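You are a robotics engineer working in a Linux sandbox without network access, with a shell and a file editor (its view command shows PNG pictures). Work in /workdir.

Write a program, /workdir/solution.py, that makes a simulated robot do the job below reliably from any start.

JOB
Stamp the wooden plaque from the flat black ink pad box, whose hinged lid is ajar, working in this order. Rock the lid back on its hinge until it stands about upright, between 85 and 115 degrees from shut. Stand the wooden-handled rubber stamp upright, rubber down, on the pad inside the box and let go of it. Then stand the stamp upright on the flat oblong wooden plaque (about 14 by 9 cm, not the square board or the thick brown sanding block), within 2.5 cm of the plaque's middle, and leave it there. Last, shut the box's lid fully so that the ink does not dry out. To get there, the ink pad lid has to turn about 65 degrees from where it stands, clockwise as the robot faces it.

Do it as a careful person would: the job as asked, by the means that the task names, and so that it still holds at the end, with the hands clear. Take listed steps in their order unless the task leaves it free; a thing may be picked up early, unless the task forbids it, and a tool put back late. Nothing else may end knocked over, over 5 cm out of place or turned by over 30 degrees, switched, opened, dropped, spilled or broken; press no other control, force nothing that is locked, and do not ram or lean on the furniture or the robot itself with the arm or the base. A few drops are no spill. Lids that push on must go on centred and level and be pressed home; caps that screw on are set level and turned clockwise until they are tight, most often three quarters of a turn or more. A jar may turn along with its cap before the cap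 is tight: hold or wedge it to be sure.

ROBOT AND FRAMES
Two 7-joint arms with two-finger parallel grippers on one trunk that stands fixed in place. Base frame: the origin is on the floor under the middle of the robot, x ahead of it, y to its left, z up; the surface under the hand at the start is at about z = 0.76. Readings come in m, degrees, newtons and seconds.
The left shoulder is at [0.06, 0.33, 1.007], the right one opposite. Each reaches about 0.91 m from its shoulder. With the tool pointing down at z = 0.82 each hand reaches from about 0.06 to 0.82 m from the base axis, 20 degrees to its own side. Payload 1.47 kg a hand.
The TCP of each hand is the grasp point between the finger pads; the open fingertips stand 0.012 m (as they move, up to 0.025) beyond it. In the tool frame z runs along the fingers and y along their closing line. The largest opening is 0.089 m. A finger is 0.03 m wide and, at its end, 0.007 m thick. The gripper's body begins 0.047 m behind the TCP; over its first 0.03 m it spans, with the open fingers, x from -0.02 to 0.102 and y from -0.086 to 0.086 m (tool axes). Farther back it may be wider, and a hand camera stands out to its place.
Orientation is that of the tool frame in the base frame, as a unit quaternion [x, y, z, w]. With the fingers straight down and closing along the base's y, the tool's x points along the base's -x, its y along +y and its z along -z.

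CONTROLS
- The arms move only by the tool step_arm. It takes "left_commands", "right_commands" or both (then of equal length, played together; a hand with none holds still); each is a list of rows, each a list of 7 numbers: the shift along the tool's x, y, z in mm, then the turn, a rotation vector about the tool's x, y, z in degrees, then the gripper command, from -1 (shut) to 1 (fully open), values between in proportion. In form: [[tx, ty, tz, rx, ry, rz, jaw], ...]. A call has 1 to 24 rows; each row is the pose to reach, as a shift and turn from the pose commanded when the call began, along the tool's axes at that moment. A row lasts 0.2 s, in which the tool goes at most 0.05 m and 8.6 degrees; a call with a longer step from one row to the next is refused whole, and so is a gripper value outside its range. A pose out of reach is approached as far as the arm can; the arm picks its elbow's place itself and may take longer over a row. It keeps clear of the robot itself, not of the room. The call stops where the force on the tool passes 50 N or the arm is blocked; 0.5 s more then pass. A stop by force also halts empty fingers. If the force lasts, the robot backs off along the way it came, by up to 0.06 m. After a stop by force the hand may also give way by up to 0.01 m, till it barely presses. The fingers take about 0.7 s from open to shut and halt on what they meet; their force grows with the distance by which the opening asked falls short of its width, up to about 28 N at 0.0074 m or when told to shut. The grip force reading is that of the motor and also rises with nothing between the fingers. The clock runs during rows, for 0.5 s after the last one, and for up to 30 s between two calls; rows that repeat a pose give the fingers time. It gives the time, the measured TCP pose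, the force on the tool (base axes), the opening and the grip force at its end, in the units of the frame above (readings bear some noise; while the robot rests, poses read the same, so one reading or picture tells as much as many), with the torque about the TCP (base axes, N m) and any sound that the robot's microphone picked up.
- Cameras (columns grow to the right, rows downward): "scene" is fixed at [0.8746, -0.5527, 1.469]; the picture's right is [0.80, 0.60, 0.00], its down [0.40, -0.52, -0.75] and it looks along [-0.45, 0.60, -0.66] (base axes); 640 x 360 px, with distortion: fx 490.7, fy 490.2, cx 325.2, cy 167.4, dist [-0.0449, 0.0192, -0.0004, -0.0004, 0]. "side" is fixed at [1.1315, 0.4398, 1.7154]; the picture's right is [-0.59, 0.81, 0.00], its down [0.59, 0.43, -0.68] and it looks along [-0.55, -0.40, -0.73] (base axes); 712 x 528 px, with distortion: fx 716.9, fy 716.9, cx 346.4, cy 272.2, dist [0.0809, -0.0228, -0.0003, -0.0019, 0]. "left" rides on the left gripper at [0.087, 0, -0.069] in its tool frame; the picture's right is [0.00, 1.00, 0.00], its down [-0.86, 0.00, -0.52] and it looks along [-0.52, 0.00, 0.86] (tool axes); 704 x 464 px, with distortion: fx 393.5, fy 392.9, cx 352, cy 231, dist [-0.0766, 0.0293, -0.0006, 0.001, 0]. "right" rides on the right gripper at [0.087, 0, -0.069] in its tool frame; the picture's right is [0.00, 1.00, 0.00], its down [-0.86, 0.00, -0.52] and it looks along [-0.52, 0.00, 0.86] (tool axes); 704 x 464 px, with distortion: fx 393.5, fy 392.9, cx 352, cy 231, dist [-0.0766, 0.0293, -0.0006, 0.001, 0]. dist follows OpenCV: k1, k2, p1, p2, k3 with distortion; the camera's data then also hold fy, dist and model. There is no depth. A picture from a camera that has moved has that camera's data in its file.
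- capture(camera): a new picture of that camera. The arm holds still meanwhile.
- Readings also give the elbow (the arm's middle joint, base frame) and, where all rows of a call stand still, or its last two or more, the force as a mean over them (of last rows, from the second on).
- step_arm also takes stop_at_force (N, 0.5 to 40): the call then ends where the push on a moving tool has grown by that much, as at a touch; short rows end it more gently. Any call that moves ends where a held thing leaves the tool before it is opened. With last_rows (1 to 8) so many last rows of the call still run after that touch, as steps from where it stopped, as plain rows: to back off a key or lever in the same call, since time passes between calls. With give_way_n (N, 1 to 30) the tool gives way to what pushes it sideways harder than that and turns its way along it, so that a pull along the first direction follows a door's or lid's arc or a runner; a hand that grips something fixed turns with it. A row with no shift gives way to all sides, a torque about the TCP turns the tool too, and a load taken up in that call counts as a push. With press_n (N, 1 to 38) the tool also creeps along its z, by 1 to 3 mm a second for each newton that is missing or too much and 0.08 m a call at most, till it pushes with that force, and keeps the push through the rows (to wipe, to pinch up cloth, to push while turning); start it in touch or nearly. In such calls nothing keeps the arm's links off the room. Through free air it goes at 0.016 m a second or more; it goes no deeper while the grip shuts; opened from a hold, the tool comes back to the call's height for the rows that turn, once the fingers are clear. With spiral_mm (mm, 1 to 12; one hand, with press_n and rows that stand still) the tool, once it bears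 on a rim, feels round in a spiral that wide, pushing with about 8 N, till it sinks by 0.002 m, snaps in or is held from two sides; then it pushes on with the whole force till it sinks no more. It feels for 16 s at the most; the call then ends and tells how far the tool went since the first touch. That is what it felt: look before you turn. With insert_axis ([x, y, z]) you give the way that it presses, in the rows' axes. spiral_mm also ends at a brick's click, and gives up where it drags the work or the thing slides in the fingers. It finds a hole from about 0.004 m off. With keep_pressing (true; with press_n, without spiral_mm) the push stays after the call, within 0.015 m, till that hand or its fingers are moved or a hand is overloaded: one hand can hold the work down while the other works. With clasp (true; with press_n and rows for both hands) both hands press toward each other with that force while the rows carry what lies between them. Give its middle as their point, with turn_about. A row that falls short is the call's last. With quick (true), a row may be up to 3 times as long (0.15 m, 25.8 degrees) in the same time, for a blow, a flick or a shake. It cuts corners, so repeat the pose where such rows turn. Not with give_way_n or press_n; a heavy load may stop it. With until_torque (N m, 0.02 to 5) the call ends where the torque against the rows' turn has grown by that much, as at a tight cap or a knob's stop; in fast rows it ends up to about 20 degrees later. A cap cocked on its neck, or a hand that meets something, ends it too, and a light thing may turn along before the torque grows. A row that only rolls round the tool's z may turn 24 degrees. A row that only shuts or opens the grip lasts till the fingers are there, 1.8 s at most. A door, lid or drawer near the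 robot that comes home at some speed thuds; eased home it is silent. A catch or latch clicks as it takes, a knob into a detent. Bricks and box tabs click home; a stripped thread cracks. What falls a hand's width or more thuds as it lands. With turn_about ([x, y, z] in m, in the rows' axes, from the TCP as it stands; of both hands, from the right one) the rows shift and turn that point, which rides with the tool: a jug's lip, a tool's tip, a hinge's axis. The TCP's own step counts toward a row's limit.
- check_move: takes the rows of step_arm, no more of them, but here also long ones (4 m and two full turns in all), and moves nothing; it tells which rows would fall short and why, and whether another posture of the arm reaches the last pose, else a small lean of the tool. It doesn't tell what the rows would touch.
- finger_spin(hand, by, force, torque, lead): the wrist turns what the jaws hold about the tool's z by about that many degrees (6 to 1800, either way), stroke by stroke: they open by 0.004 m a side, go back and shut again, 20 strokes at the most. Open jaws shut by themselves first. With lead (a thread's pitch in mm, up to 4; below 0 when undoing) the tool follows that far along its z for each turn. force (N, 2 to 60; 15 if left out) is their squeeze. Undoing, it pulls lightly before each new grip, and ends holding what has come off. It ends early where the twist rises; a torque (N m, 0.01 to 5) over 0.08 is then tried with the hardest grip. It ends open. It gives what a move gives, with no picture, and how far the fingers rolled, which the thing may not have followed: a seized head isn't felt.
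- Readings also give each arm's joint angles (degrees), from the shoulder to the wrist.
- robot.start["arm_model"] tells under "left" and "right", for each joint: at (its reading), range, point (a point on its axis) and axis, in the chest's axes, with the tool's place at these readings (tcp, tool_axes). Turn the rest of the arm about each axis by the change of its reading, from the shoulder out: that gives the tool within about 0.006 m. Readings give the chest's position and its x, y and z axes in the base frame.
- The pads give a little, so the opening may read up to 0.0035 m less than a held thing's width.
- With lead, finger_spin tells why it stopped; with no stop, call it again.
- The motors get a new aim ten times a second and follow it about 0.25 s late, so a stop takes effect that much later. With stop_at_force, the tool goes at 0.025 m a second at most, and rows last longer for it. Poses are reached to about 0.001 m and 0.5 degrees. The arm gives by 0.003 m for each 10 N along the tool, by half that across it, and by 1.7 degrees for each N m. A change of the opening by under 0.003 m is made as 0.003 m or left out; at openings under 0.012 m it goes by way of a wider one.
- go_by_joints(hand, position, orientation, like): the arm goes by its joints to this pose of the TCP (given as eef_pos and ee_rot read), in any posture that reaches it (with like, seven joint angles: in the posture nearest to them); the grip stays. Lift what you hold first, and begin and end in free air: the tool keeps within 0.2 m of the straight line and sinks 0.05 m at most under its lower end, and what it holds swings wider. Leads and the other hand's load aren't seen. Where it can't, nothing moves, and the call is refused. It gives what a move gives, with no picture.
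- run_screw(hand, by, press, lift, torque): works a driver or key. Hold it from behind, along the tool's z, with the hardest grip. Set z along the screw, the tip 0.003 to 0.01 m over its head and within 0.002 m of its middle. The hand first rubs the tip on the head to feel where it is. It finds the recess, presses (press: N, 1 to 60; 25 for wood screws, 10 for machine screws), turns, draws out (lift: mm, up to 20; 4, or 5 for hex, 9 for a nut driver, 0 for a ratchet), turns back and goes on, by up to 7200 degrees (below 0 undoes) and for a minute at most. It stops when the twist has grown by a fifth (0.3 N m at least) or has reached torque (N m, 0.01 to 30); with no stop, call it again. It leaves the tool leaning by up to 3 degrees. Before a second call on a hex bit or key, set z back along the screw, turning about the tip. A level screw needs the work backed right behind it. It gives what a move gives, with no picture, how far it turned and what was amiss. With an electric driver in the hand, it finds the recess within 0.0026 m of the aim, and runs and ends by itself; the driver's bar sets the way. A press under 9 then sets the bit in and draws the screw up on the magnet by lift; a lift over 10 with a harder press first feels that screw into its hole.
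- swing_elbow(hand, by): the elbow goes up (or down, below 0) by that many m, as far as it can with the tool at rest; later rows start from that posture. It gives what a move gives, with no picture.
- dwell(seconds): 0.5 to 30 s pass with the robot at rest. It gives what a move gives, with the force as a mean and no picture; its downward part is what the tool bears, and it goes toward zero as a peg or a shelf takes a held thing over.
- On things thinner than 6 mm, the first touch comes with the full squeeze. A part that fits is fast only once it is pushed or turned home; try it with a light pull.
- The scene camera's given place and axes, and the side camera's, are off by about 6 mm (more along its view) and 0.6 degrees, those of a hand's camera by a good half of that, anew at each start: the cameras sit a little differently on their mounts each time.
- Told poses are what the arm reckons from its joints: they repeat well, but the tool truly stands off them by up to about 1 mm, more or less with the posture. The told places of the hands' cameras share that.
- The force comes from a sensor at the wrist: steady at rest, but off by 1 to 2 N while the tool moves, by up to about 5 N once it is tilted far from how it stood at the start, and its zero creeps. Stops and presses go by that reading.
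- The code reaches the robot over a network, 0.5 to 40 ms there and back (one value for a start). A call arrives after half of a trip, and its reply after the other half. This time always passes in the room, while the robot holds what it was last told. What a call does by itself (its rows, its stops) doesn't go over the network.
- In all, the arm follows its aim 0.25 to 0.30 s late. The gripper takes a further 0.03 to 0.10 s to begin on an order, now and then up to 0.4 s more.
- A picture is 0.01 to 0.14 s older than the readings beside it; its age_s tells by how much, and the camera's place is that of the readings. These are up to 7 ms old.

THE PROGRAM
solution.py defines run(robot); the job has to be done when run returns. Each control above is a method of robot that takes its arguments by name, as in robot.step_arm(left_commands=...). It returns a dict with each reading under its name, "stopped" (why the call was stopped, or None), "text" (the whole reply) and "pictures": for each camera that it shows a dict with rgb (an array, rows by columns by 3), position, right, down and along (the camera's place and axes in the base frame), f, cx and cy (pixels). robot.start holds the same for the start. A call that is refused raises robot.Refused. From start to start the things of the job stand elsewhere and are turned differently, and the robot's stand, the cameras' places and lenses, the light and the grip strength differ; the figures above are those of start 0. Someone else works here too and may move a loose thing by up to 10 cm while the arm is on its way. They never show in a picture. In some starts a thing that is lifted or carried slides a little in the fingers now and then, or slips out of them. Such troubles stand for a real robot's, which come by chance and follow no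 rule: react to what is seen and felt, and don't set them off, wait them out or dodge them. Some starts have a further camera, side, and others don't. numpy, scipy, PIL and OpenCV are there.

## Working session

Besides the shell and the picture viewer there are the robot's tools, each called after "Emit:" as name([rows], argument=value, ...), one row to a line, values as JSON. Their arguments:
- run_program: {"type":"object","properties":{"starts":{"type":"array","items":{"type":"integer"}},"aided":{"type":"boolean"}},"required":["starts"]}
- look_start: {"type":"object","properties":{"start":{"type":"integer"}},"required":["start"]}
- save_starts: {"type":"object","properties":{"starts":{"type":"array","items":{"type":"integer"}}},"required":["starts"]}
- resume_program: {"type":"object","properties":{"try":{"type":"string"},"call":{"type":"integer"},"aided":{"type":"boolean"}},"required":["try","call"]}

Start 0 reads:
time_s: 0.0
left_eef_pos: [0.446, 0.1236, 1.0389]
left_ee_rot: [0.0, 1.0, 0.0, 0.0]
left_contact_force: [0.0, 0.0, 0.0]
left_wrist_torque: [0.0, 0.0, 0.0]
left_opening: 0.0889
left_grasp_force: 0.1
left_joint angles: [40.9, -8.2, -11.9, 113.8, -1.8, 74.2, -150.4]
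left_elbow: [0.074, 0.3319, 1.3041]
right_eef_pos: [0.4816, -0.3974, 0.9757]
right_ee_rot: [-0.001, 1.0, -0.001, 0.0]
right_contact_force: [0.0, 0.0, 0.0]
right_wrist_torque: [0.0, 0.0, 0.0]
right_opening: 0.0889
right_grasp_force: 0.0
right_joint angles: [-60.7, -12.9, 48.3, 124.4, 10.5, 64.6, 162.2]
right_elbow: [0.0789, -0.2839, 1.3001]
chest position: [-0.0001, 0.0, 1.0072]
chest axes: [[1.0, 0.0, 0.0], [0.0, 1.0, 0.0], [0.0, 0.0, 1.0]]
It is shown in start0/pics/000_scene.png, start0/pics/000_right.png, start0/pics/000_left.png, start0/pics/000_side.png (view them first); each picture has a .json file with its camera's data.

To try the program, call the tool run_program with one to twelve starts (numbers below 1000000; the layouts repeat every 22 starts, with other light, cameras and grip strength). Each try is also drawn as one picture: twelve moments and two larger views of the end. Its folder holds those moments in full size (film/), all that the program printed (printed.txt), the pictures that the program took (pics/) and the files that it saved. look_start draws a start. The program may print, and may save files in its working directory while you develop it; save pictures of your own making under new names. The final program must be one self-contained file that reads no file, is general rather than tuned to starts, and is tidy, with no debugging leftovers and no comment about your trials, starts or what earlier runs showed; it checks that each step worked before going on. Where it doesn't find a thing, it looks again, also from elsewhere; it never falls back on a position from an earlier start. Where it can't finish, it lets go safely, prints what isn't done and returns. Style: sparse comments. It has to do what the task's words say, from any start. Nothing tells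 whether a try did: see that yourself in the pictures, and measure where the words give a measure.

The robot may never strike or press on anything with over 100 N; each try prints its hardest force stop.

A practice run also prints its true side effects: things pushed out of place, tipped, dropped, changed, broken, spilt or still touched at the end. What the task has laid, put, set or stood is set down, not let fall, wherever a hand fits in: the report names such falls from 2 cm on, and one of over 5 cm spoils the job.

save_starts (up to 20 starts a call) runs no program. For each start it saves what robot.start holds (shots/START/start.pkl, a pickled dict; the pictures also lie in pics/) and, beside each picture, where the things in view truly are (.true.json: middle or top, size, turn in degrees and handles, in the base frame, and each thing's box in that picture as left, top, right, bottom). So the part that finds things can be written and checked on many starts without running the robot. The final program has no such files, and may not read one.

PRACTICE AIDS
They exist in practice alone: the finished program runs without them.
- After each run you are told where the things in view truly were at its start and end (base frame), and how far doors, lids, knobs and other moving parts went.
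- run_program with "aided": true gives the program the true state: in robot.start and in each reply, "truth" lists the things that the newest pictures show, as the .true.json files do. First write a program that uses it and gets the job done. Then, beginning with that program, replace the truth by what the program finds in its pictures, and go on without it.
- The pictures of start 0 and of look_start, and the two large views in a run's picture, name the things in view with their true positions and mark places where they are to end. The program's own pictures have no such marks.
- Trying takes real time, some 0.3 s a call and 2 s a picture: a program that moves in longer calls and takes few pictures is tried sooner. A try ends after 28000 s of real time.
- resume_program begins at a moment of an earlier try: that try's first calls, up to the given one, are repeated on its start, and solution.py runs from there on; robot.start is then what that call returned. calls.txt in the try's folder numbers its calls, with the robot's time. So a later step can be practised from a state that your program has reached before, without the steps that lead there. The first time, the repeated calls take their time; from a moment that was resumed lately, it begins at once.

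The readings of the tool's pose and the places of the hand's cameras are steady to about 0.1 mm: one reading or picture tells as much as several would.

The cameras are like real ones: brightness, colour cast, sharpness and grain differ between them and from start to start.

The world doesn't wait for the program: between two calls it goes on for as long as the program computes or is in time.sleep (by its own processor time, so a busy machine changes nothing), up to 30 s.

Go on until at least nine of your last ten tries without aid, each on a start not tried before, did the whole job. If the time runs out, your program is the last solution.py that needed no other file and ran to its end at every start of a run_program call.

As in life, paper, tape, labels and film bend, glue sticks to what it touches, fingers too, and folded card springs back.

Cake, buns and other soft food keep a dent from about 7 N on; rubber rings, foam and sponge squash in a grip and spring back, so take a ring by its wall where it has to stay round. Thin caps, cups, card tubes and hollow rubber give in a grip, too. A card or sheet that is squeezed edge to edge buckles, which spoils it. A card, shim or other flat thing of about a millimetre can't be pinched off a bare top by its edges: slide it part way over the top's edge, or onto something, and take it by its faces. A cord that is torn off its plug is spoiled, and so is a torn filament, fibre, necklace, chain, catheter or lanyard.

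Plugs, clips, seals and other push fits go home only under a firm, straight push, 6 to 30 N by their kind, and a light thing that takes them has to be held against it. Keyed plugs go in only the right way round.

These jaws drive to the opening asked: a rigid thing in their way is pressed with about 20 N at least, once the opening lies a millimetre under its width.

```bash
cd /workdir; ls -laR . | head -50; for f in start0/pics/*.json; do echo $f; cat $f; echo; done; nproc; free -g; python3 -c "import cv2, numpy, scipy; print(cv2.__version__, numpy.__version__, scipy.__version__)"
```

```text
.:
total 16
drwxr-xr-x  4 agent agent 4096 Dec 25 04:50 .
drwxr-xr-x 22 root  root  4096 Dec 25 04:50 ..
drwxr-xr-x  2 agent agent 4096 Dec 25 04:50 pics
drwxr-xr-x  3 agent agent 4096 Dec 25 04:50 start0

./pics:
total 8
drwxr-xr-x 2 agent agent 4096 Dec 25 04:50 .
drwxr-xr-x 4 agent agent 4096 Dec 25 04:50 ..

./start0:
total 12
drwxr-xr-x 3 agent agent 4096 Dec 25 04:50 .
drwxr-xr-x 4 agent agent 4096 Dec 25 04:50 ..
drwxr-xr-x 2 agent agent 4096 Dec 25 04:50 pics

./start0/pics:
total 1684
drwxr-xr-x 2 agent agent   4096 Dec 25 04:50 .
drwxr-xr-x 3 agent agent   4096 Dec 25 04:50 ..
-rw-r--r-- 1 agent agent    273 Jan  1  1970 000_left.json
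-rw-r--r-- 1 agent agent 423930 Jan  1  1970 000_left.png
-rw-r--r-- 1 agent agent    274 Jan  1  1970 000_right.json
-rw-r--r-- 1 agent agent 372652 Jan  1  1970 000_right.png
-rw-r--r-- 1 agent agent    275 Jan  1  1970 000_scene.json
-rw-r--r-- 1 agent agent 364379 Jan  1  1970 000_scene.png
-rw-r--r-- 1 agent agent    276 Jan  1  1970 000_side.json
-rw-r--r-- 1 agent agent 533315 Jan  1  1970 000_side.png
start0/pics/000_left.json
{"position": [0.3591, 0.1239, 1.1076], "right": [0.002, 1.0, 0.0008], "down": [0.8553, -0.0021, 0.5182], "along": [0.5182, -0.0004, -0.8553], "f": 393.5, "cx": 352.0, "cy": 231.0, "fy": 392.9, "dist": [-0.0766, 0.0293, -0.0006, 0.001, 0], "model": "radial", "age_s": 0.103}
start0/pics/000_right.json
{"position": [0.3945, -0.3978, 1.0446], "right": [0.0007, 1.0, -0.0006], "down": [0.855, -0.0002, 0.5185], "along": [0.5185, -0.0009, -0.855], "f": 393.5, "cx": 352.0, "cy": 231.0, "fy": 392.9, "dist": [-0.0766, 0.0293, -0.0006, 0.001, 0], "model": "radial", "age_s": 0.127}
start0/pics/000_scene.json
{"position": [0.8746, -0.5527, 1.469], "right": [0.7982, 0.6024, 0.0], "down": [0.3955, -0.5241, -0.7542], "along": [-0.4544, 0.602, -0.6566], "f": 490.7, "cx": 325.2, "cy": 167.4, "fy": 490.2, "dist": [-0.0449, 0.0192, -0.0004, -0.0004, 0], "model": "radial", "age_s": 0.12}
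start0/pics/000_side.json
{"position": [1.1315, 0.4398, 1.7154], "right": [-0.5854, 0.8107, 0.0], "down": [0.595, 0.4297, -0.6792], "along": [-0.5506, -0.3976, -0.734], "f": 716.9, "cx": 346.4, "cy": 272.2, "fy": 716.9, "dist": [0.0809, -0.0228, -0.0003, -0.0019, 0], "model": "radial", "age_s": 0.113}
2
               total        used        free      shared  buff/cache   available
Mem:               3           0           3           0           0           3
Swap:              0           0           0
4.12.0 2.3.5 1.16.1
```

View /workdir/start0/pics/000_scene.png

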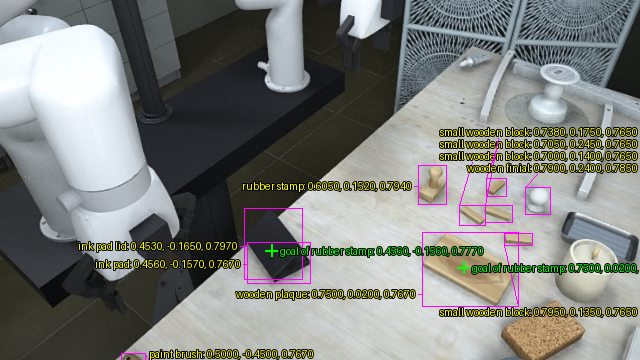

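View /workdir/start0/pics/000_right.png

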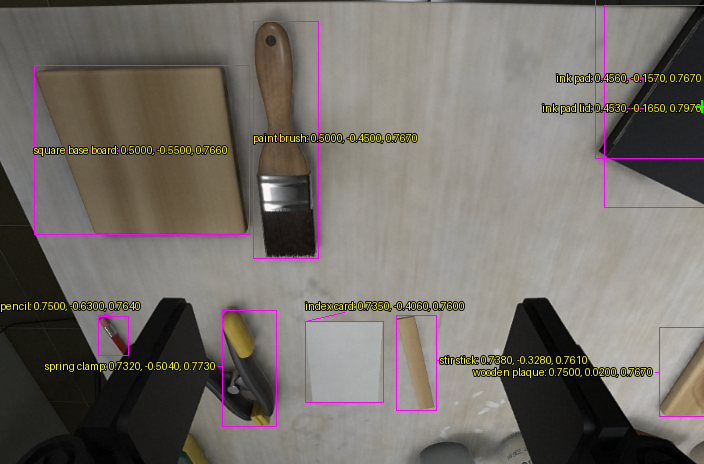

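View /workdir/start0/pics/000_left.png

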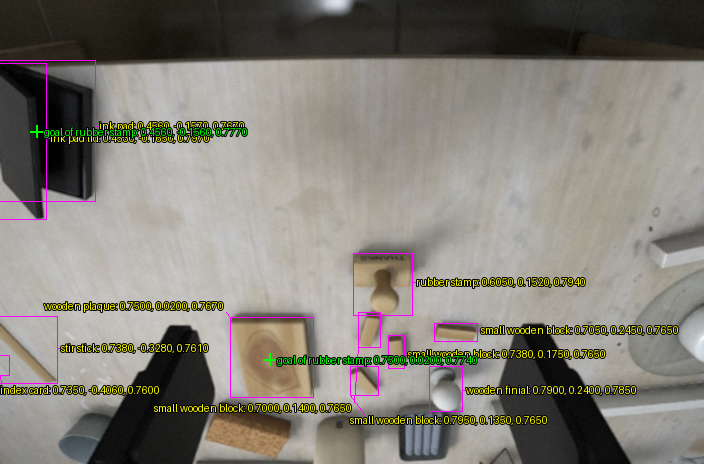

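View /workdir/start0/pics/000_side.png

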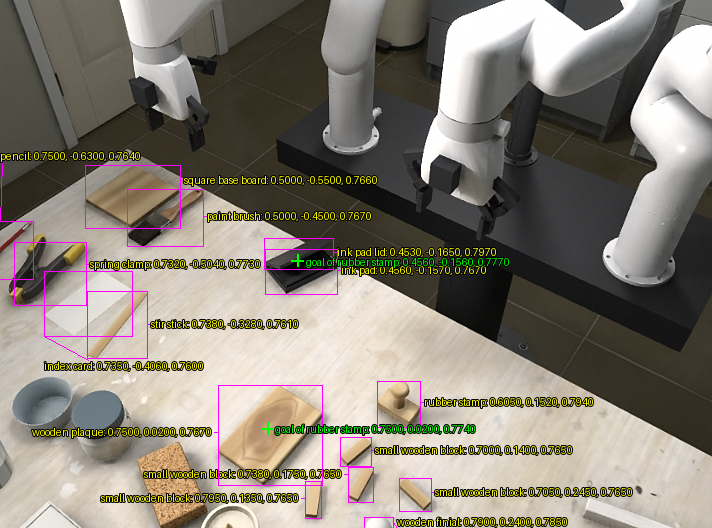

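Emit:
save_starts(starts=[0,1,2,3,4,5,6,7,8,9,10,11,12,13,14,15,16,17,18,19])

```text
shots/0: start.pkl, pics/000_scene.true.json, pics/000_right.true.json, pics/000_left.true.json, pics/000_side.true.json
shots/1: start.pkl, pics/000_scene.true.json, pics/000_right.true.json, pics/000_left.true.json, pics/000_side.true.json
shots/2: start.pkl, pics/000_scene.true.json, pics/000_right.true.json, pics/000_left.true.json, pics/000_side.true.json
shots/3: start.pkl, pics/000_scene.true.json, pics/000_right.true.json, pics/000_left.true.json, pics/000_side.true.json
shots/4: start.pkl, pics/000_scene.true.json, pics/000_right.true.json, pics/000_left.true.json, pics/000_side.true.json
shots/5: start.pkl, pics/000_scene.true.json, pics/000_right.true.json, pics/000_left.true.json, pics/000_side.true.json
shots/6: start.pkl, pics/000_scene.true.json, pics/000_right.true.json, pics/000_left.true.json, pics/000_side.true.json
shots/7: start.pkl, pics/000_scene.true.json, pics/000_right.true.json, pics/000_left.true.json, pics/000_side.true.json
shots/8: start.pkl, pics/000_scene.true.json, pics/000_right.true.json, pics/000_left.true.json, pics/000_side.true.json
shots/9: start.pkl, pics/000_scene.true.json, pics/000_right.true.json, pics/000_left.true.json, pics/000_side.true.json
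shots/10: start.pkl, pics/000_scene.true.json, pics/000_right.true.json, pics/000_left.true.json, pics/000_side.true.json
shots/11: start.pkl, pics/000_scene.true.json, pics/000_right.true.json, pics/000_left.true.json, pics/000_side.true.json
shots/12: start.pkl, pics/000_scene.true.json, pics/000_right.true.json, pics/000_left.true.json, pics/000_side.true.json
shots/13: start.pkl, pics/000_scene.true.json, pics/000_right.true.json, pics/000_left.true.json, pics/000_side.true.json
shots/14: start.pkl, pics/000_scene.true.json, pics/000_right.true.json, pics/000_left.true.json, pics/000_side.true.json
shots/15: start.pkl, pics/000_scene.true.json, pics/000_right.true.json, pics/000_left.true.json, pics/000_side.true.json
shots/16: start.pkl, pics/000_scene.true.json, pics/000_right.true.json, pics/000_left.true.json, pics/000_side.true.json
shots/17: start.pkl, pics/000_scene.true.json, pics/000_right.true.json, pics/000_left.true.json, pics/000_side.true.json
shots/18: start.pkl, pics/000_scene.true.json, pics/000_right.true.json, pics/000_left.true.json, pics/000_side.true.json
shots/19: start.pkl, pics/000_scene.true.json, pics/000_right.true.json, pics/000_left.true.json, pics/000_side.true.json
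```

```bash
cd /workdir; ls -R shots/0; cat shots/0/pics/000_scene.true.json; echo; python3 -c "
import pickle
s=pickle.load(open('shots/0/start.pkl','rb'))
for k,v in s.items():
    if k=='pictures':
        for c,p in v.items(): print(c,{a:(b.shape if a=='rgb' else b) for a,b in p.items()})
    else: print(k,repr(v))
"
```

```text
shots/0:
pics
start.pkl

shots/0/pics:
000_left.json
000_left.png
000_left.true.json
000_right.json
000_right.png
000_right.true.json
000_scene.json
000_scene.png
000_scene.true.json
000_side.json
000_side.png
000_side.true.json
{"time_s": 0.0, "things": [{"name": "ink pad lid", "centre": [0.453, -0.165, 0.797], "moves": "turns", "axis": [0.94, -0.33, 0.0], "pivot": [0.444, -0.19, 0.772], "now": 34.8, "shut_open": [0.0, 180.0], "box": [244, 208, 302, 279]}, {"name": "rubber stamp", "centre": [0.605, 0.152, 0.794], "size": [0.06, 0.032, 0.068], "yaw": -90.0, "tilt": 0, "foot_top_z": [0.76, 0.828], "box": [418, 165, 446, 204]}, {"name": "ink pad", "centre": [0.456, -0.157, 0.767], "size": [0.11, 0.075, 0.014], "yaw": 161.0, "tilt": 0, "foot_top_z": [0.76, 0.774], "box": [247, 242, 310, 283]}, {"name": "wooden plaque", "top": [0.75, 0.02, 0.774], "size": [0.07, 0.07], "yaw": 0.0}, {"name": "paint brush", "centre": [0.5, -0.45, 0.767], "size": [0.176, 0.041, 0.013], "yaw": 0.0, "tilt": 0, "foot_top_z": [0.76, 0.773], "handles": [[0.449, -0.45, 0.766]], "box": [121, 353, 145, 363]}, {"name": "square base board", "centre": [0.5, -0.55, 0.766], "size": [0.13, 0.13, 0.012], "yaw": 0.0, "tilt": 0, "foot_top_z": [0.76, 0.772]}, {"name": "index card", "centre": [0.735, -0.406, 0.76], "size": [0.127, 0.076, 0.0], "yaw": 0.0, "tilt": 0, "foot_top_z": [0.76, 0.76]}, {"name": "spring clamp", "centre": [0.732, -0.504, 0.773], "size": [0.152, 0.043, 0.023],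 "yaw": 21.0, "tilt": 1, "foot_top_z": [0.759, 0.786], "handles": [[0.705, -0.538, 0.772]]}, {"name": "stir stick", "centre": [0.738, -0.328, 0.761], "size": [0.15, 0.018, 0.002], "yaw": 14.0, "tilt": 0, "foot_top_z": [0.76, 0.762]}, {"name": "small wooden block", "centre": [0.7, 0.14, 0.765], "size": [0.048, 0.016, 0.01], "yaw": -12.0, "tilt": 0, "foot_top_z": [0.76, 0.769], "box": [459, 205, 485, 225]}, {"name": "small wooden block", "centre": [0.705, 0.245, 0.765], "size": [0.048, 0.016, 0.01], "yaw": 80.0, "tilt": 0, "foot_top_z": [0.76, 0.769], "box": [486, 178, 506, 196]}, {"name": "small wooden block", "centre": [0.738, 0.175, 0.765], "size": [0.048, 0.016, 0.01], "yaw": 8.0, "tilt": 0, "foot_top_z": [0.76, 0.769], "box": [485, 205, 512, 222]}, {"name": "pencil", "centre": [0.75, -0.63, 0.764], "size": [0.172, 0.008, 0.008], "yaw": 12.0, "tilt": 0, "foot_top_z": [0.76, 0.768]}, {"name": "wooden plaque", "centre": [0.75, 0.02, 0.767], "size": [0.14, 0.09, 0.014], "yaw": 0.0, "tilt": 0, "foot_top_z": [0.76, 0.774], "box": [422, 232, 518, 306]}, {"name": "wooden finial", "centre": [0.79, 0.24, 0.785], "size": [0.038, 0.038, 0.051], "yaw": 0.0, "tilt": 0, "foot_top_z": [0.76, 0.811], "box": [525, 187, 550, 214]}, {"name": "small wooden block", "centre": [0.795, 0.135, 0.765], "size": [0.048, 0.016, 0.01], "yaw": 30.0, "tilt": 0, "foot_top_z": [0.76, 0.769], "box": [504, 233, 532, 245]}]}
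stopped None
text 'time_s: 0.0\nleft_eef_pos: [0.446, 0.1236, 1.0389]\nleft_ee_rot: [0.0, 1.0, 0.0, 0.0]\nleft_contact_force: [0.0, 0.0, 0.0]\nleft_wrist_torque: [0.0, 0.0, 0.0]\nleft_opening: 0.0889\nleft_grasp_force: 0.1\nleft_joint angles: [40.9, -8.2, -11.9, 113.8, -1.8, 74.2, -150.4]\nleft_elbow: [0.074, 0.3319, 1.3041]\nright_eef_pos: [0.4816, -0.3974, 0.9757]\nright_ee_rot: [-0.001, 1.0, -0.001, 0.0]\nright_contact_force: [0.0, 0.0, 0.0]\nright_wrist_torque: [0.0, 0.0, 0.0]\nright_opening: 0.0889\nright_grasp_force: 0.0\nright_joint angles: [-60.7, -12.9, 48.3, 124.4, 10.5, 64.6, 162.2]\nright_elbow: [0.0789, -0.2839, 1.3001]\nchest position: [-0.0001, 0.0, 1.0072]\nchest axes: [[1.0, 0.0, 0.0], [0.0, 1.0, 0.0], [0.0, 0.0, 1.0]]'
time_s 0.0
left_eef_pos [0.446, 0.1236, 1.0389]
left_ee_rot [0.0, 1.0, 0.0, 0.0]
left_contact_force [0.0, 0.0, 0.0]
left_wrist_torque [0.0, 0.0, 0.0]
left_opening 0.0889
left_grasp_force 0.1
left_joint angles [40.9, -8.2, -11.9, 113.8, -1.8, 74.2, -150.4]
left_elbow [0.074, 0.3319, 1.3041]
right_eef_pos [0.4816, -0.3974, 0.9757]
right_ee_rot [-0.001, 1.0, -0.001, 0.0]
right_contact_force [0.0, 0.0, 0.0]
right_wrist_torque [0.0, 0.0, 0.0]
right_opening 0.0889
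right_grasp_force 0.0
right_joint angles [-60.7, -12.9, 48.3, 124.4, 10.5, 64.6, 162.2]
right_elbow [0.0789, -0.2839, 1.3001]
chest position [-0.0001, 0.0, 1.0072]
chest axes [[1.0, 0.0, 0.0], [0.0, 1.0, 0.0], [0.0, 0.0, 1.0]]
scene {'position': array([ 0.8746, -0.5527,  1.469 ]), 'right': array([0.7982, 0.6024, 0.    ]), 'down': array([ 0.3955, -0.5241, -0.7542]), 'along': array([-0.4544,  0.602 , -0.6566]), 'f': 490.7, 'cx': 325.2, 'cy': 167.4, 'fy': 490.2, 'dist': array([-0.0449,  0.0192, -0.0004, -0.0004,  0.    ]), 'model': 'radial', 'age_s': 0.12, 'rgb': (360, 640, 3)}
right {'position': array([ 0.3945, -0.3978,  1.0446]), 'right': array([ 7.e-04,  1.e+00, -6.e-04]), 'down': array([ 8.550e-01, -2.000e-04,  5.185e-01]), 'along': array([ 0.5185, -0.0009, -0.855 ]), 'f': 393.5, 'cx': 352.0, 'cy': 231.0, 'fy': 392.9, 'dist': array([-0.0766,  0.0293, -0.0006,  0.001 ,  0.    ]), 'model': 'radial', 'age_s': 0.127, 'rgb': (464, 704, 3)}
left {'position': array([0.3591, 0.1239, 1.1076]), 'right': array([2.e-03, 1.e+00, 8.e-04]), 'down': array([ 0.8553, -0.0021,  0.5182]), 'along': array([ 5.182e-01, -4.000e-04, -8.553e-01]), 'f': 393.5, 'cx': 352.0, 'cy': 231.0, 'fy': 392.9, 'dist': array([-0.0766,  0.0293, -0.0006,  0.001 ,  0.    ]), 'model': 'radial', 'age_s': 0.103, 'rgb': (464, 704, 3)}
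side {'position': array([1.1315, 0.4398, 1.7154]), 'right': array([-0.5854,  0.8107,  0.    ]), 'down': array([ 0.595 ,  0.4297, -0.6792]), 'along': array([-0.5506, -0.3976, -0.734 ]), 'f': 716.9, 'cx': 346.4, 'cy': 272.2, 'fy': 716.9, 'dist': array([ 0.0809, -0.0228, -0.0003, -0.0019,  0.    ]), 'model': 'radial', 'age_s': 0.113, 'rgb': (528, 712, 3)}
arm_model {'left': {'at': [40.93, -8.24, -11.92, 113.84, -1.78, 74.24, -150.41], 'range': [[-175.0, 175.0], [-116.0, 118.0], [-175.0, 175.0], [-3.0, 181.0], [-175.0, 175.0], [-95.0, 178.0], [-175.0, 175.0]], 'point': [[0.06, 0.33, 0.0], [0.06, 0.33, 0.0], [0.0283, 0.3575, 0.29], [0.0738, 0.3324, 0.2973], [0.3798, 0.1612, 0.2788], [0.3798, 0.1612, 0.2788], [0.4459, 0.1237, 0.1818]], 'axis': [[0.0, 0.0, -1.0], [0.6551, 0.7555, 0.0], [0.1083, -0.0939, -0.9897], [0.4865, 0.8732, -0.0296], [-0.8367, 0.4755, 0.2717], [0.4941, 0.8694, 0.0003], [-0.0001, -0.0003, 1.0]], 'slides': [False, False, False, False, False, False, False], 'tcp': [0.4459, 0.1238, 0.032], 'tool_axes': [[-1.0, 0.0003, -0.0001], [0.0003, 1.0, 0.0003], [0.0001, 0.0003, -1.0]]}, 'right': {'at': [-60.69, -12.88, 48.27, 124.41, 10.55, 64.58, 162.23], 'range': [[-175.0, 175.0], [-116.0, 118.0], [-175.0, 175.0], [-3.0, 181.0], [-175.0, 175.0], [-95.0, 178.0], [-175.0, 175.0]], 'point': [[0.06, -0.33, 0.0], [0.06, -0.33, 0.0], [0.028, -0.2731, 0.2856], [0.0789, -0.2836, 0.2934], [0.4091, -0.3742, 0.2155], [0.4091, -0.3742, 0.2155], [0.4815, -0.3975, 0.1185]], 'axis': [[0.0, 0.0, 1.0], [0.872, 0.4895, 0.0], [-0.1091, 0.1943, 0.9749], [0.2243, 0.9602, -0.1663], [0.8606, -0.2753, -0.4285], [0.3042, 0.9526, -0.0009], [0.0005, -0.0011, -1.0]], 'slides': [False, False, False, False, False, False, False], 'tcp': [0.4816, -0.3976, -0.0313], 'tool_axes': [[-1.0, -0.001, -0.0005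], [-0.001, 1.0, -0.0011], [0.0005, -0.0011, -1.0]]}}
```

Emit:
save_starts(starts=[20,21,22,23,24,25,26,27,28,29,30,31,32,33,34,35,36,37,38,39])

```text
shots/20: start.pkl, pics/000_scene.true.json, pics/000_right.true.json, pics/000_left.true.json, pics/000_side.true.json
shots/21: start.pkl, pics/000_scene.true.json, pics/000_right.true.json, pics/000_left.true.json, pics/000_side.true.json
shots/22: start.pkl, pics/000_scene.true.json, pics/000_right.true.json, pics/000_left.true.json, pics/000_side.true.json
shots/23: start.pkl, pics/000_scene.true.json, pics/000_right.true.json, pics/000_left.true.json, pics/000_side.true.json
shots/24: start.pkl, pics/000_scene.true.json, pics/000_right.true.json, pics/000_left.true.json, pics/000_side.true.json
shots/25: start.pkl, pics/000_scene.true.json, pics/000_right.true.json, pics/000_left.true.json, pics/000_side.true.json
shots/26: start.pkl, pics/000_scene.true.json, pics/000_right.true.json, pics/000_left.true.json, pics/000_side.true.json
shots/27: start.pkl, pics/000_scene.true.json, pics/000_right.true.json, pics/000_left.true.json, pics/000_side.true.json
shots/28: start.pkl, pics/000_scene.true.json, pics/000_right.true.json, pics/000_left.true.json, pics/000_side.true.json
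shots/29: start.pkl, pics/000_scene.true.json, pics/000_right.true.json, pics/000_left.true.json, pics/000_side.true.json
shots/30: start.pkl, pics/000_scene.true.json, pics/000_right.true.json, pics/000_left.true.json, pics/000_side.true.json
shots/31: start.pkl, pics/000_scene.true.json, pics/000_right.true.json, pics/000_left.true.json, pics/000_side.true.json
shots/32: start.pkl, pics/000_scene.true.json, pics/000_right.true.json, pics/000_left.true.json, pics/000_side.true.json
shots/33: start.pkl, pics/000_scene.true.json, pics/000_right.true.json, pics/000_left.true.json, pics/000_side.true.json
shots/34: start.pkl, pics/000_scene.true.json, pics/000_right.true.json, pics/000_left.true.json, pics/000_side.true.json
shots/35: start.pkl, pics/000_scene.true.json, pics/000_right.true.json, pics/000_left.true.json, pics/000_side.true.json
shots/36: start.pkl, pics/000_scene.true.json, pics/000_right.true.json, pics/000_left.true.json, pics/000_side.true.json
shots/37: start.pkl, pics/000_scene.true.json, pics/000_right.true.json, pics/000_left.true.json, pics/000_side.true.json
shots/38: start.pkl, pics/000_scene.true.json, pics/000_right.true.json, pics/000_left.true.json, pics/000_side.true.json
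shots/39: start.pkl, pics/000_scene.true.json, pics/000_right.true.json, pics/000_left.true.json, pics/000_side.true.json
```

```bash
cd /workdir; cat > tab.py <<'E'
import pickle,json,glob,sys,os
import numpy as np
for i in sorted(int(x) for x in os.listdir('shots')):
    s=pickle.load(open(f'shots/{i}/start.pkl','rb'))
    th={}
    for f in glob.glob(f'shots/{i}/pics/*.true.json'):
        for t in json.load(open(f))['things']:
            if 'centre' in t: th[t['name']]=t
    l=th.get('ink pad lid');p=th.get('ink pad');st=th.get('rubber stamp');pl=th.get('wooden plaque')
    print(i,list(s['pictures'].keys()), 'L',s['left_eef_pos'],'R',s['right_eef_pos'], 'chest', s['chest position'], s['arm_model']['left']['point'][0])
    print('   pad',p['centre'],p['size'],p['yaw'],'lid',l['now'],l['axis'],l['pivot'])
    print('   stamp',st['centre'],st['size'],st['yaw'],' plaque',pl['centre'],pl['size'],pl['yaw'], len(th))
E
python3 tab.py
```

```text
0 ['scene', 'right', 'left', 'side'] L [0.446, 0.1236, 1.0389] R [0.4816, -0.3974, 0.9757] chest [-0.0001, 0.0, 1.0072] [0.06, 0.33, 0.0]
   pad [0.456, -0.157, 0.767] [0.11, 0.075, 0.014] 161.0 lid 34.8 [0.94, -0.33, 0.0] [0.444, -0.19, 0.772]
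   stamp [0.605, 0.152, 0.794] [0.06, 0.032, 0.068] -90.0  plaque [0.75, 0.02, 0.767] [0.14, 0.09, 0.014] 0.0 12
1 ['scene', 'right', 'left', 'side'] L [0.4624, -0.0134, 1.056] R [0.3947, -0.4825, 0.9587] chest [-0.0, -0.0, 1.0069] [0.06, 0.33, 0.0]
   pad [0.455, -0.32, 0.767] [0.11, 0.075, 0.014] 168.0 lid 34.8 [0.98, -0.2, 0.0] [0.448, -0.355, 0.772]
   stamp [0.55, 0.177, 0.794] [0.06, 0.032, 0.068] -90.0  plaque [0.75, 0.02, 0.767] [0.14, 0.09, 0.014] 0.0 11
2 ['scene', 'right', 'left', 'side'] L [0.4583, 0.0643, 1.018] R [0.495, -0.4413, 1.0173] chest [-0.0, 0.0, 1.0071] [0.06, 0.33, 0.0]
   pad [0.669, -0.324, 0.767] [0.11, 0.075, 0.014] 33.0 lid 34.8 [-0.84, -0.55, 0.0] [0.65, -0.294, 0.772]
   stamp [0.493, 0.058, 0.794] [0.06, 0.032, 0.068] -90.0  plaque [0.7, -0.08, 0.767] [0.14, 0.09, 0.014] 0.0 12
3 ['scene', 'right', 'left', 'side'] L [0.4625, 0.0181, 1.0297] R [0.3978, -0.3479, 0.9589] chest [0.0001, -0.0, 1.0067] [0.06, 0.33, 0.0]
   pad [0.43, -0.202, 0.767] [0.11, 0.075, 0.014] 171.0 lid 34.8 [0.99, -0.17, 0.0] [0.424, -0.237, 0.772]
   stamp [0.445, 0.204, 0.794] [0.06, 0.032, 0.068] -90.0  plaque [0.65, 0.07, 0.767] [0.14, 0.09, 0.014] 0.0 12
4 ['scene', 'right', 'left', 'side'] L [0.4406, 0.1407, 1.0066] R [0.3931, -0.2444, 1.0599] chest [0.0, 0.0, 1.0069] [0.06, 0.33, 0.0]
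   pad [0.779, -0.151, 0.767] [0.11, 0.075, 0.014] 147.0 lid 34.8 [0.84, -0.55, 0.0] [0.76, -0.181, 0.772]
   stamp [0.625, 0.194, 0.794] [0.06, 0.032, 0.068] -90.0  plaque [0.8, 0.02, 0.767] [0.14, 0.09, 0.014] 0.0 6
5 ['scene', 'right', 'left', 'side'] L [0.4506, 0.2203, 0.9916] R [0.4789, -0.2353, 1.0105] chest [-0.0, -0.0001, 1.0071] [0.06, 0.33, 0.0]
   pad [0.627, -0.008, 0.767] [0.11, 0.075, 0.014] -86.0 lid 34.8 [-0.07, 1.0, 0.0] [0.662, -0.006, 0.772]Traceback (most recent call last):
  File "/workdir/tab.py", line 12, in <module>
    print('   stamp',st['centre'],st['size'],st['yaw'],' plaque',pl['centre'],pl['size'],pl['yaw'], len(th))
                                                                 ~~^^^^^^^^^^
TypeError: 'NoneType' object is not subscriptable
```

```bash
cd /workdir; cat > tab.py <<'E'
import pickle,json,glob,sys,os
import numpy as np
names=set()
for i in sorted(int(x) for x in os.listdir('shots')):
    s=pickle.load(open(f'shots/{i}/start.pkl','rb'))
    th={}
    for f in glob.glob(f'shots/{i}/pics/*.true.json'):
        for t in json.load(open(f))['things']:
            names.add(t['name'])
            if 'centre' in t: th[t['name']]=t
    from collections import defaultdict
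    D=lambda n: defaultdict(lambda:None,th.get(n,{}))
    l=D('ink pad lid');p=D('ink pad');st=D('rubber stamp');pl=D('wooden plaque')
    print(i,len(s['pictures']), 'L',np.round(s['left_eef_pos'],2),'R',np.round(s['right_eef_pos'],2), 'sc',np.round(s['pictures']['scene']['position'],2),'pad',p['centre'],p['yaw'],'lid',l['now'],l['axis'],'stamp',st['centre'],st['yaw'],' plaque',pl['centre'],pl['yaw'])
print(names)
E
python3 tab.py
```

```text
0 4 L [0.45 0.12 1.04] R [ 0.48 -0.4   0.98] sc [ 0.87 -0.55  1.47] pad [0.456, -0.157, 0.767] 161.0 lid 34.8 [0.94, -0.33, 0.0] stamp [0.605, 0.152, 0.794] -90.0  plaque [0.75, 0.02, 0.767] 0.0
1 4 L [ 0.46 -0.01  1.06] R [ 0.39 -0.48  0.96] sc [1.37 0.35 1.64] pad [0.455, -0.32, 0.767] 168.0 lid 34.8 [0.98, -0.2, 0.0] stamp [0.55, 0.177, 0.794] -90.0  plaque [0.75, 0.02, 0.767] 0.0
2 4 L [0.46 0.06 1.02] R [ 0.5  -0.44  1.02] sc [1.06 0.27 1.35] pad [0.669, -0.324, 0.767] 33.0 lid 34.8 [-0.84, -0.55, 0.0] stamp [0.493, 0.058, 0.794] -90.0  plaque [0.7, -0.08, 0.767] 0.0
3 4 L [0.46 0.02 1.03] R [ 0.4  -0.35  0.96] sc [1.16 0.24 1.81] pad [0.43, -0.202, 0.767] 171.0 lid 34.8 [0.99, -0.17, 0.0] stamp [0.445, 0.204, 0.794] -90.0  plaque [0.65, 0.07, 0.767] 0.0
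4 4 L [0.44 0.14 1.01] R [ 0.39 -0.24  1.06] sc [0.88 0.52 1.45] pad [0.779, -0.151, 0.767] 147.0 lid 34.8 [0.84, -0.55, 0.0] stamp [0.625, 0.194, 0.794] -90.0  plaque [0.8, 0.02, 0.767] 0.0
5 4 L [0.45 0.22 0.99] R [ 0.48 -0.24  1.01] sc [ 0.98 -0.67  1.69] pad [0.627, -0.008, 0.767] -86.0 lid 34.8 [-0.07, 1.0, 0.0] stamp [0.645, 0.174, 0.794] -90.0  plaque None None
6 4 L [ 0.46 -0.06  0.98] R [ 0.4  -0.52  1.06] sc [1.08 0.12 1.58] pad [0.559, -0.391, 0.767] -150.0 lid 34.8 [0.87, 0.5, 0.0] stamp [0.629, 0.152, 0.794] -90.0  plaque [0.75, -0.03, 0.767] 0.0
7 4 L [0.39 0.04 1.06] R [ 0.39 -0.25  1.06] sc [0.85 0.32 1.57] pad [0.752, -0.286, 0.767] -23.0 lid 34.8 [-0.92, 0.39, 0.0] stamp [0.648, 0.157, 0.794] -90.0  plaque None None
8 4 L [0.6  0.21 0.96] R [ 0.48 -0.27  0.98] sc [1.29 0.27 1.6 ] pad [0.449, -0.032, 0.767] -178.0 lid 34.8 [1.0, 0.03, 0.0] stamp [0.439, 0.091, 0.794] -90.0  plaque None None
9 4 L [0.48 0.2  0.96] R [ 0.48 -0.23  1.01] sc [ 1.11 -0.26  1.38] pad [0.586, -0.108, 0.767] -37.0 lid 34.8 [-0.79, 0.61, 0.0] stamp [0.541, 0.187, 0.794] -90.0  plaque [0.75, 0.02, 0.767] 0.0
10 4 L [0.46 0.01 0.98] R [ 0.43 -0.48  1.03] sc [1.03 0.22 1.53] pad [0.53, -0.345, 0.767] -178.0 lid 34.8 [1.0, 0.04, 0.0] stamp [0.588, 0.15, 0.794] -90.0  plaque [0.75, -0.03, 0.767] 0.0
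11 4 L [0.44 0.31 1.02] R [ 0.45 -0.09  0.98] sc [1.13 0.   1.34] pad [0.437, 0.097, 0.767] -110.0 lid 34.8 [0.35, 0.94, 0.0] stamp [0.632, 0.174, 0.794] -90.0  plaque [0.75, 0.02, 0.767] 0.0
12 4 L [0.46 0.04 0.99] R [ 0.39 -0.25  1.06] sc [0.81 0.44 1.54] pad [0.593, -0.234, 0.767] -99.0 lid 34.8 [0.15, 0.99, 0.0] stamp [0.575, 0.216, 0.794] -90.0  plaque [0.75, 0.07, 0.767] 0.0
13 4 L [ 0.46 -0.08  1.02] R [ 0.35 -0.54  1.04] sc [ 0.77 -0.67  1.56] pad [0.477, -0.399, 0.767] -66.0 lid 34.8 [-0.41, 0.91, 0.0] stamp [0.569, 0.114, 0.794] -90.0  plaque [0.7, -0.08, 0.767] 0.0
14 4 L [0.43 0.18 1.03] R [ 0.45 -0.11  1.06] sc [0.91 0.25 1.53] pad [0.457, 0.024, 0.767] 176.0 lid 34.8 [1.0, -0.08, 0.0] stamp [0.643, 0.176, 0.794] -90.0  plaque [0.75, 0.02, 0.767] 0.0
15 4 L [0.4  0.24 1.05] R [ 0.46 -0.08  1.04] sc [0.97 0.6  1.3 ] pad [0.517, 0.089, 0.767] 74.0 lid 34.8 [-0.28, -0.96, 0.0] stamp [0.663, 0.17, 0.794] -90.0  plaque [0.8, 0.02, 0.767] 0.0
16 4 L [0.41 0.21 1.02] R [ 0.52 -0.23  1.  ] sc [0.92 0.55 1.31] pad [0.626, -0.02, 0.767] -173.0 lid 34.8 [0.99, 0.12, 0.0] stamp [0.667, 0.184, 0.794] -90.0  plaque [0.8, 0.02, 0.767] 0.0
17 4 L [0.46 0.05 0.98] R [ 0.42 -0.32  1.05] sc [ 1.1  -0.11  1.5 ] pad [0.671, -0.272, 0.767] -158.0 lid 34.8 [0.93, 0.37, 0.0] stamp [0.49, 0.13, 0.794] -90.0  plaque [0.75, -0.03, 0.767] 0.0
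18 4 L [0.51 0.06 0.96] R [ 0.42 -0.35  1.05] sc [0.86 0.23 1.57] pad [0.445, -0.18, 0.767] -127.0 lid 34.8 [0.6, 0.8, 0.0] stamp [0.49, 0.12, 0.794] -90.0  plaque [0.75, -0.03, 0.767] 0.0
19 4 L [0.55 0.03 1.02] R [ 0.46 -0.37  1.03] sc [ 1.1  -0.39  1.43] pad [0.523, -0.246, 0.767] -63.0 lid 34.8 [-0.45, 0.89, 0.0] stamp [0.585, 0.219, 0.794] -90.0  plaque [0.75, 0.02, 0.767] 0.0
20 4 L [0.45 0.11 1.  ] R [ 0.31 -0.24  0.97] sc [ 0.86 -0.66  1.37] pad [0.72, -0.243, 0.767] -15.0 lid 34.8 [-0.97, 0.26, 0.0] stamp [0.552, 0.122, 0.794] -90.0  plaque [0.8, -0.03, 0.767] 0.0
21 4 L [0.47 0.25 0.98] R [ 0.44 -0.14  1.05] sc [ 1.16 -0.08  1.28] pad [0.544, 0.065, 0.767] 4.0 lid 34.8 [-1.0, -0.08, 0.0] stamp [0.515, 0.187, 0.794] -90.0  plaque [0.75, 0.02, 0.767] 0.0
22 4 L [0.39 0.04 1.06] R [ 0.55 -0.35  0.97] sc [1.09 0.29 1.3 ] pad [0.456, -0.157, 0.767] 161.0 lid 34.8 [0.94, -0.33, 0.0] stamp [0.605, 0.152, 0.794] -90.0  plaque None None
23 4 L [0.58 0.03 0.97] R [ 0.45 -0.46  0.99] sc [1.15 0.   1.47] pad [0.455, -0.32, 0.767] 168.0 lid 34.8 [0.98, -0.2, 0.0] stamp [0.55, 0.177, 0.794] -90.0  plaque [0.75, 0.02, 0.767] 0.0
24 4 L [0.39 0.05 1.06] R [ 0.41 -0.34  1.05] sc [1.04 0.04 1.5 ] pad [0.669, -0.324, 0.767] 33.0 lid 34.8 [-0.84, -0.55, 0.0] stamp [0.493, 0.058, 0.794] -90.0  plaque [0.7, -0.08, 0.767] 0.0
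25 4 L [0.46 0.08 1.  ] R [ 0.47 -0.35  1.  ] sc [1.27 0.55 1.5 ] pad [0.43, -0.202, 0.767] 171.0 lid 34.8 [0.99, -0.17, 0.0] stamp [0.445, 0.204, 0.794] -90.0  plaque [0.65, 0.07, 0.767] 0.0
26 4 L [0.45 0.1  0.98] R [ 0.41 -0.21  1.03] sc [ 0.64 -0.64  1.34] pad [0.779, -0.151, 0.767] 147.0 lid 34.8 [0.84, -0.55, 0.0] stamp [0.625, 0.194, 0.794] -90.0  plaque [0.8, 0.02, 0.767] 0.0
27 4 L [0.47 0.16 0.96] R [ 0.44 -0.14  1.05] sc [ 0.96 -0.34  1.42] pad [0.627, -0.008, 0.767] -86.0 lid 34.8 [-0.07, 1.0, 0.0] stamp [0.645, 0.174, 0.794] -90.0  plaque [0.8, -0.03, 0.767] 0.0
28 4 L [0.46 0.01 1.05] R [ 0.44 -0.5   1.06] sc [0.95 0.28 1.56] pad [0.559, -0.391, 0.767] -150.0 lid 34.8 [0.87, 0.5, 0.0] stamp [0.629, 0.152, 0.794] -90.0  plaque [0.75, -0.03, 0.767] 0.0
29 4 L [0.46 0.03 1.02] R [ 0.4  -0.3   1.06] sc [0.69 0.44 1.53] pad [0.752, -0.286, 0.767] -23.0 lid 34.8 [-0.92, 0.39, 0.0] stamp [0.648, 0.157, 0.794] -90.0  plaque [0.75, -0.03, 0.767] 0.0
30 4 L [0.49 0.2  0.96] R [ 0.42 -0.19  1.03] sc [ 1.05 -0.43  1.75] pad [0.449, -0.032, 0.767] -178.0 lid 34.8 [1.0, 0.03, 0.0] stamp [0.439, 0.091, 0.794] -90.0  plaque [0.7, -0.08, 0.767] 0.0
31 4 L [0.44 0.14 1.03] R [ 0.39 -0.24  1.06] sc [1.01 0.79 1.56] pad [0.586, -0.108, 0.767] -37.0 lid 34.8 [-0.79, 0.61, 0.0] stamp [0.541, 0.187, 0.794] -90.0  plaque [0.75, 0.02, 0.767] 0.0
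32 4 L [0.46 0.01 1.02] R [ 0.39 -0.38  1.06] sc [0.94 0.48 1.87] pad [0.53, -0.345, 0.767] -178.0 lid 34.8 [1.0, 0.04, 0.0] stamp [0.588, 0.15, 0.794] -90.0  plaque [0.75, -0.03, 0.767] 0.0
33 4 L [0.46 0.28 1.01] R [ 0.45 -0.11  1.  ] sc [ 0.9  -0.26  1.48] pad [0.437, 0.097, 0.767] -110.0 lid 34.8 [0.35, 0.94, 0.0] stamp [0.632, 0.174, 0.794] -90.0  plaque [0.75, 0.02, 0.767] 0.0
34 4 L [0.46 0.08 0.99] R [ 0.45 -0.38  1.06] sc [0.92 0.27 1.61] pad [0.593, -0.234, 0.767] -99.0 lid 34.8 [0.15, 0.99, 0.0] stamp [0.575, 0.216, 0.794] -90.0  plaque [0.75, 0.07, 0.767] 0.0
35 4 L [ 0.46 -0.08  1.02] R [ 0.39 -0.49  1.01] sc [ 0.91 -0.59  1.48] pad [0.477, -0.399, 0.767] -66.0 lid 34.8 [-0.41, 0.91, 0.0] stamp [0.569, 0.114, 0.794] -90.0  plaque [0.7, -0.08, 0.767] 0.0
36 4 L [0.42 0.19 1.04] R [ 0.42 -0.19  1.02] sc [ 0.63 -0.56  1.42] pad [0.457, 0.024, 0.767] 176.0 lid 34.8 [1.0, -0.08, 0.0] stamp [0.643, 0.176, 0.794] -90.0  plaque None None
37 4 L [0.49 0.3  1.01] R [ 0.5  -0.11  0.98] sc [ 0.98 -0.07  1.54] pad [0.517, 0.089, 0.767] 74.0 lid 34.8 [-0.28, -0.96, 0.0] stamp [0.663, 0.17, 0.794] -90.0  plaque [0.8, 0.02, 0.767] 0.0
38 4 L [0.48 0.23 0.97] R [ 0.5  -0.24  0.96] sc [ 0.74 -0.41  1.51] pad [0.626, -0.02, 0.767] -173.0 lid 34.8 [0.99, 0.12, 0.0] stamp [0.667, 0.184, 0.794] -90.0  plaque [0.8, 0.02, 0.767] 0.0
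39 4 L [0.46 0.08 0.97] R [ 0.38 -0.26  1.06] sc [0.99 0.31 1.48] pad [0.671, -0.272, 0.767] -158.0 lid 34.8 [0.93, 0.37, 0.0] stamp [0.49, 0.13, 0.794] -90.0  plaque [0.75, -0.03, 0.767] 0.0
{'pencil', 'battery candle button', 'wooden plaque', 'chalk paint jar', 'paint brush', 'spring clamp', 'battery candle', 'wooden finial', 'sanding block', 'round glass plate', 'glue stick tray', 'square base board', 'candle holder', 'stir stick', 'ink pad', 'spare glue stick', 'paint cup', 'small wooden block', 'rubber stamp', 'lid', 'ink pad lid', 'index card', 'wooden slat', 'adhesive tube cap'}
```

```bash
cd /workdir; cat > mont.py <<'E'
import cv2,sys,numpy as np
def mont(files,cols,w=640,h=None,out='m.png',labels=None):
    ims=[]
    for i,f in enumerate(files):
        im=cv2.imread(f) if isinstance(f,str) else f
        hh=h or int(w*0.66)
        s=min(w/im.shape[1],hh/im.shape[0])
        im=cv2.resize(im,None,fx=s,fy=s,interpolation=cv2.INTER_AREA if s<1 else cv2.INTER_CUBIC)
        c=np.zeros((hh,w,3),np.uint8);c[:min(hh,im.shape[0]),:min(w,im.shape[1])]=im[:hh,:w]
        lab=labels[i] if labels else (f[-32:] if isinstance(f,str) else str(i))
        cv2.putText(c,lab,(3,14),0,0.45,(0,255,255),1)
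        ims.append(c)
    while len(ims)%cols: ims.append(np.zeros_like(ims[0]))
    cv2.imwrite(out,np.vstack([np.hstack(ims[i:i+cols]) for i in range(0,len(ims),cols)]))
if __name__=='__main__':
    mont(sys.argv[4:],int(sys.argv[2]),int(sys.argv[3]),out=sys.argv[1])
E
python3 mont.py m.png 3 640 shots/{1,2,3,4,5,7,8,9,11}/pics/000_scene.png; python3 mont.py m2.png 3 640 shots/{1,2,3,4,5,7,8,9,11}/pics/000_left.png
```

```text
(no output)
```

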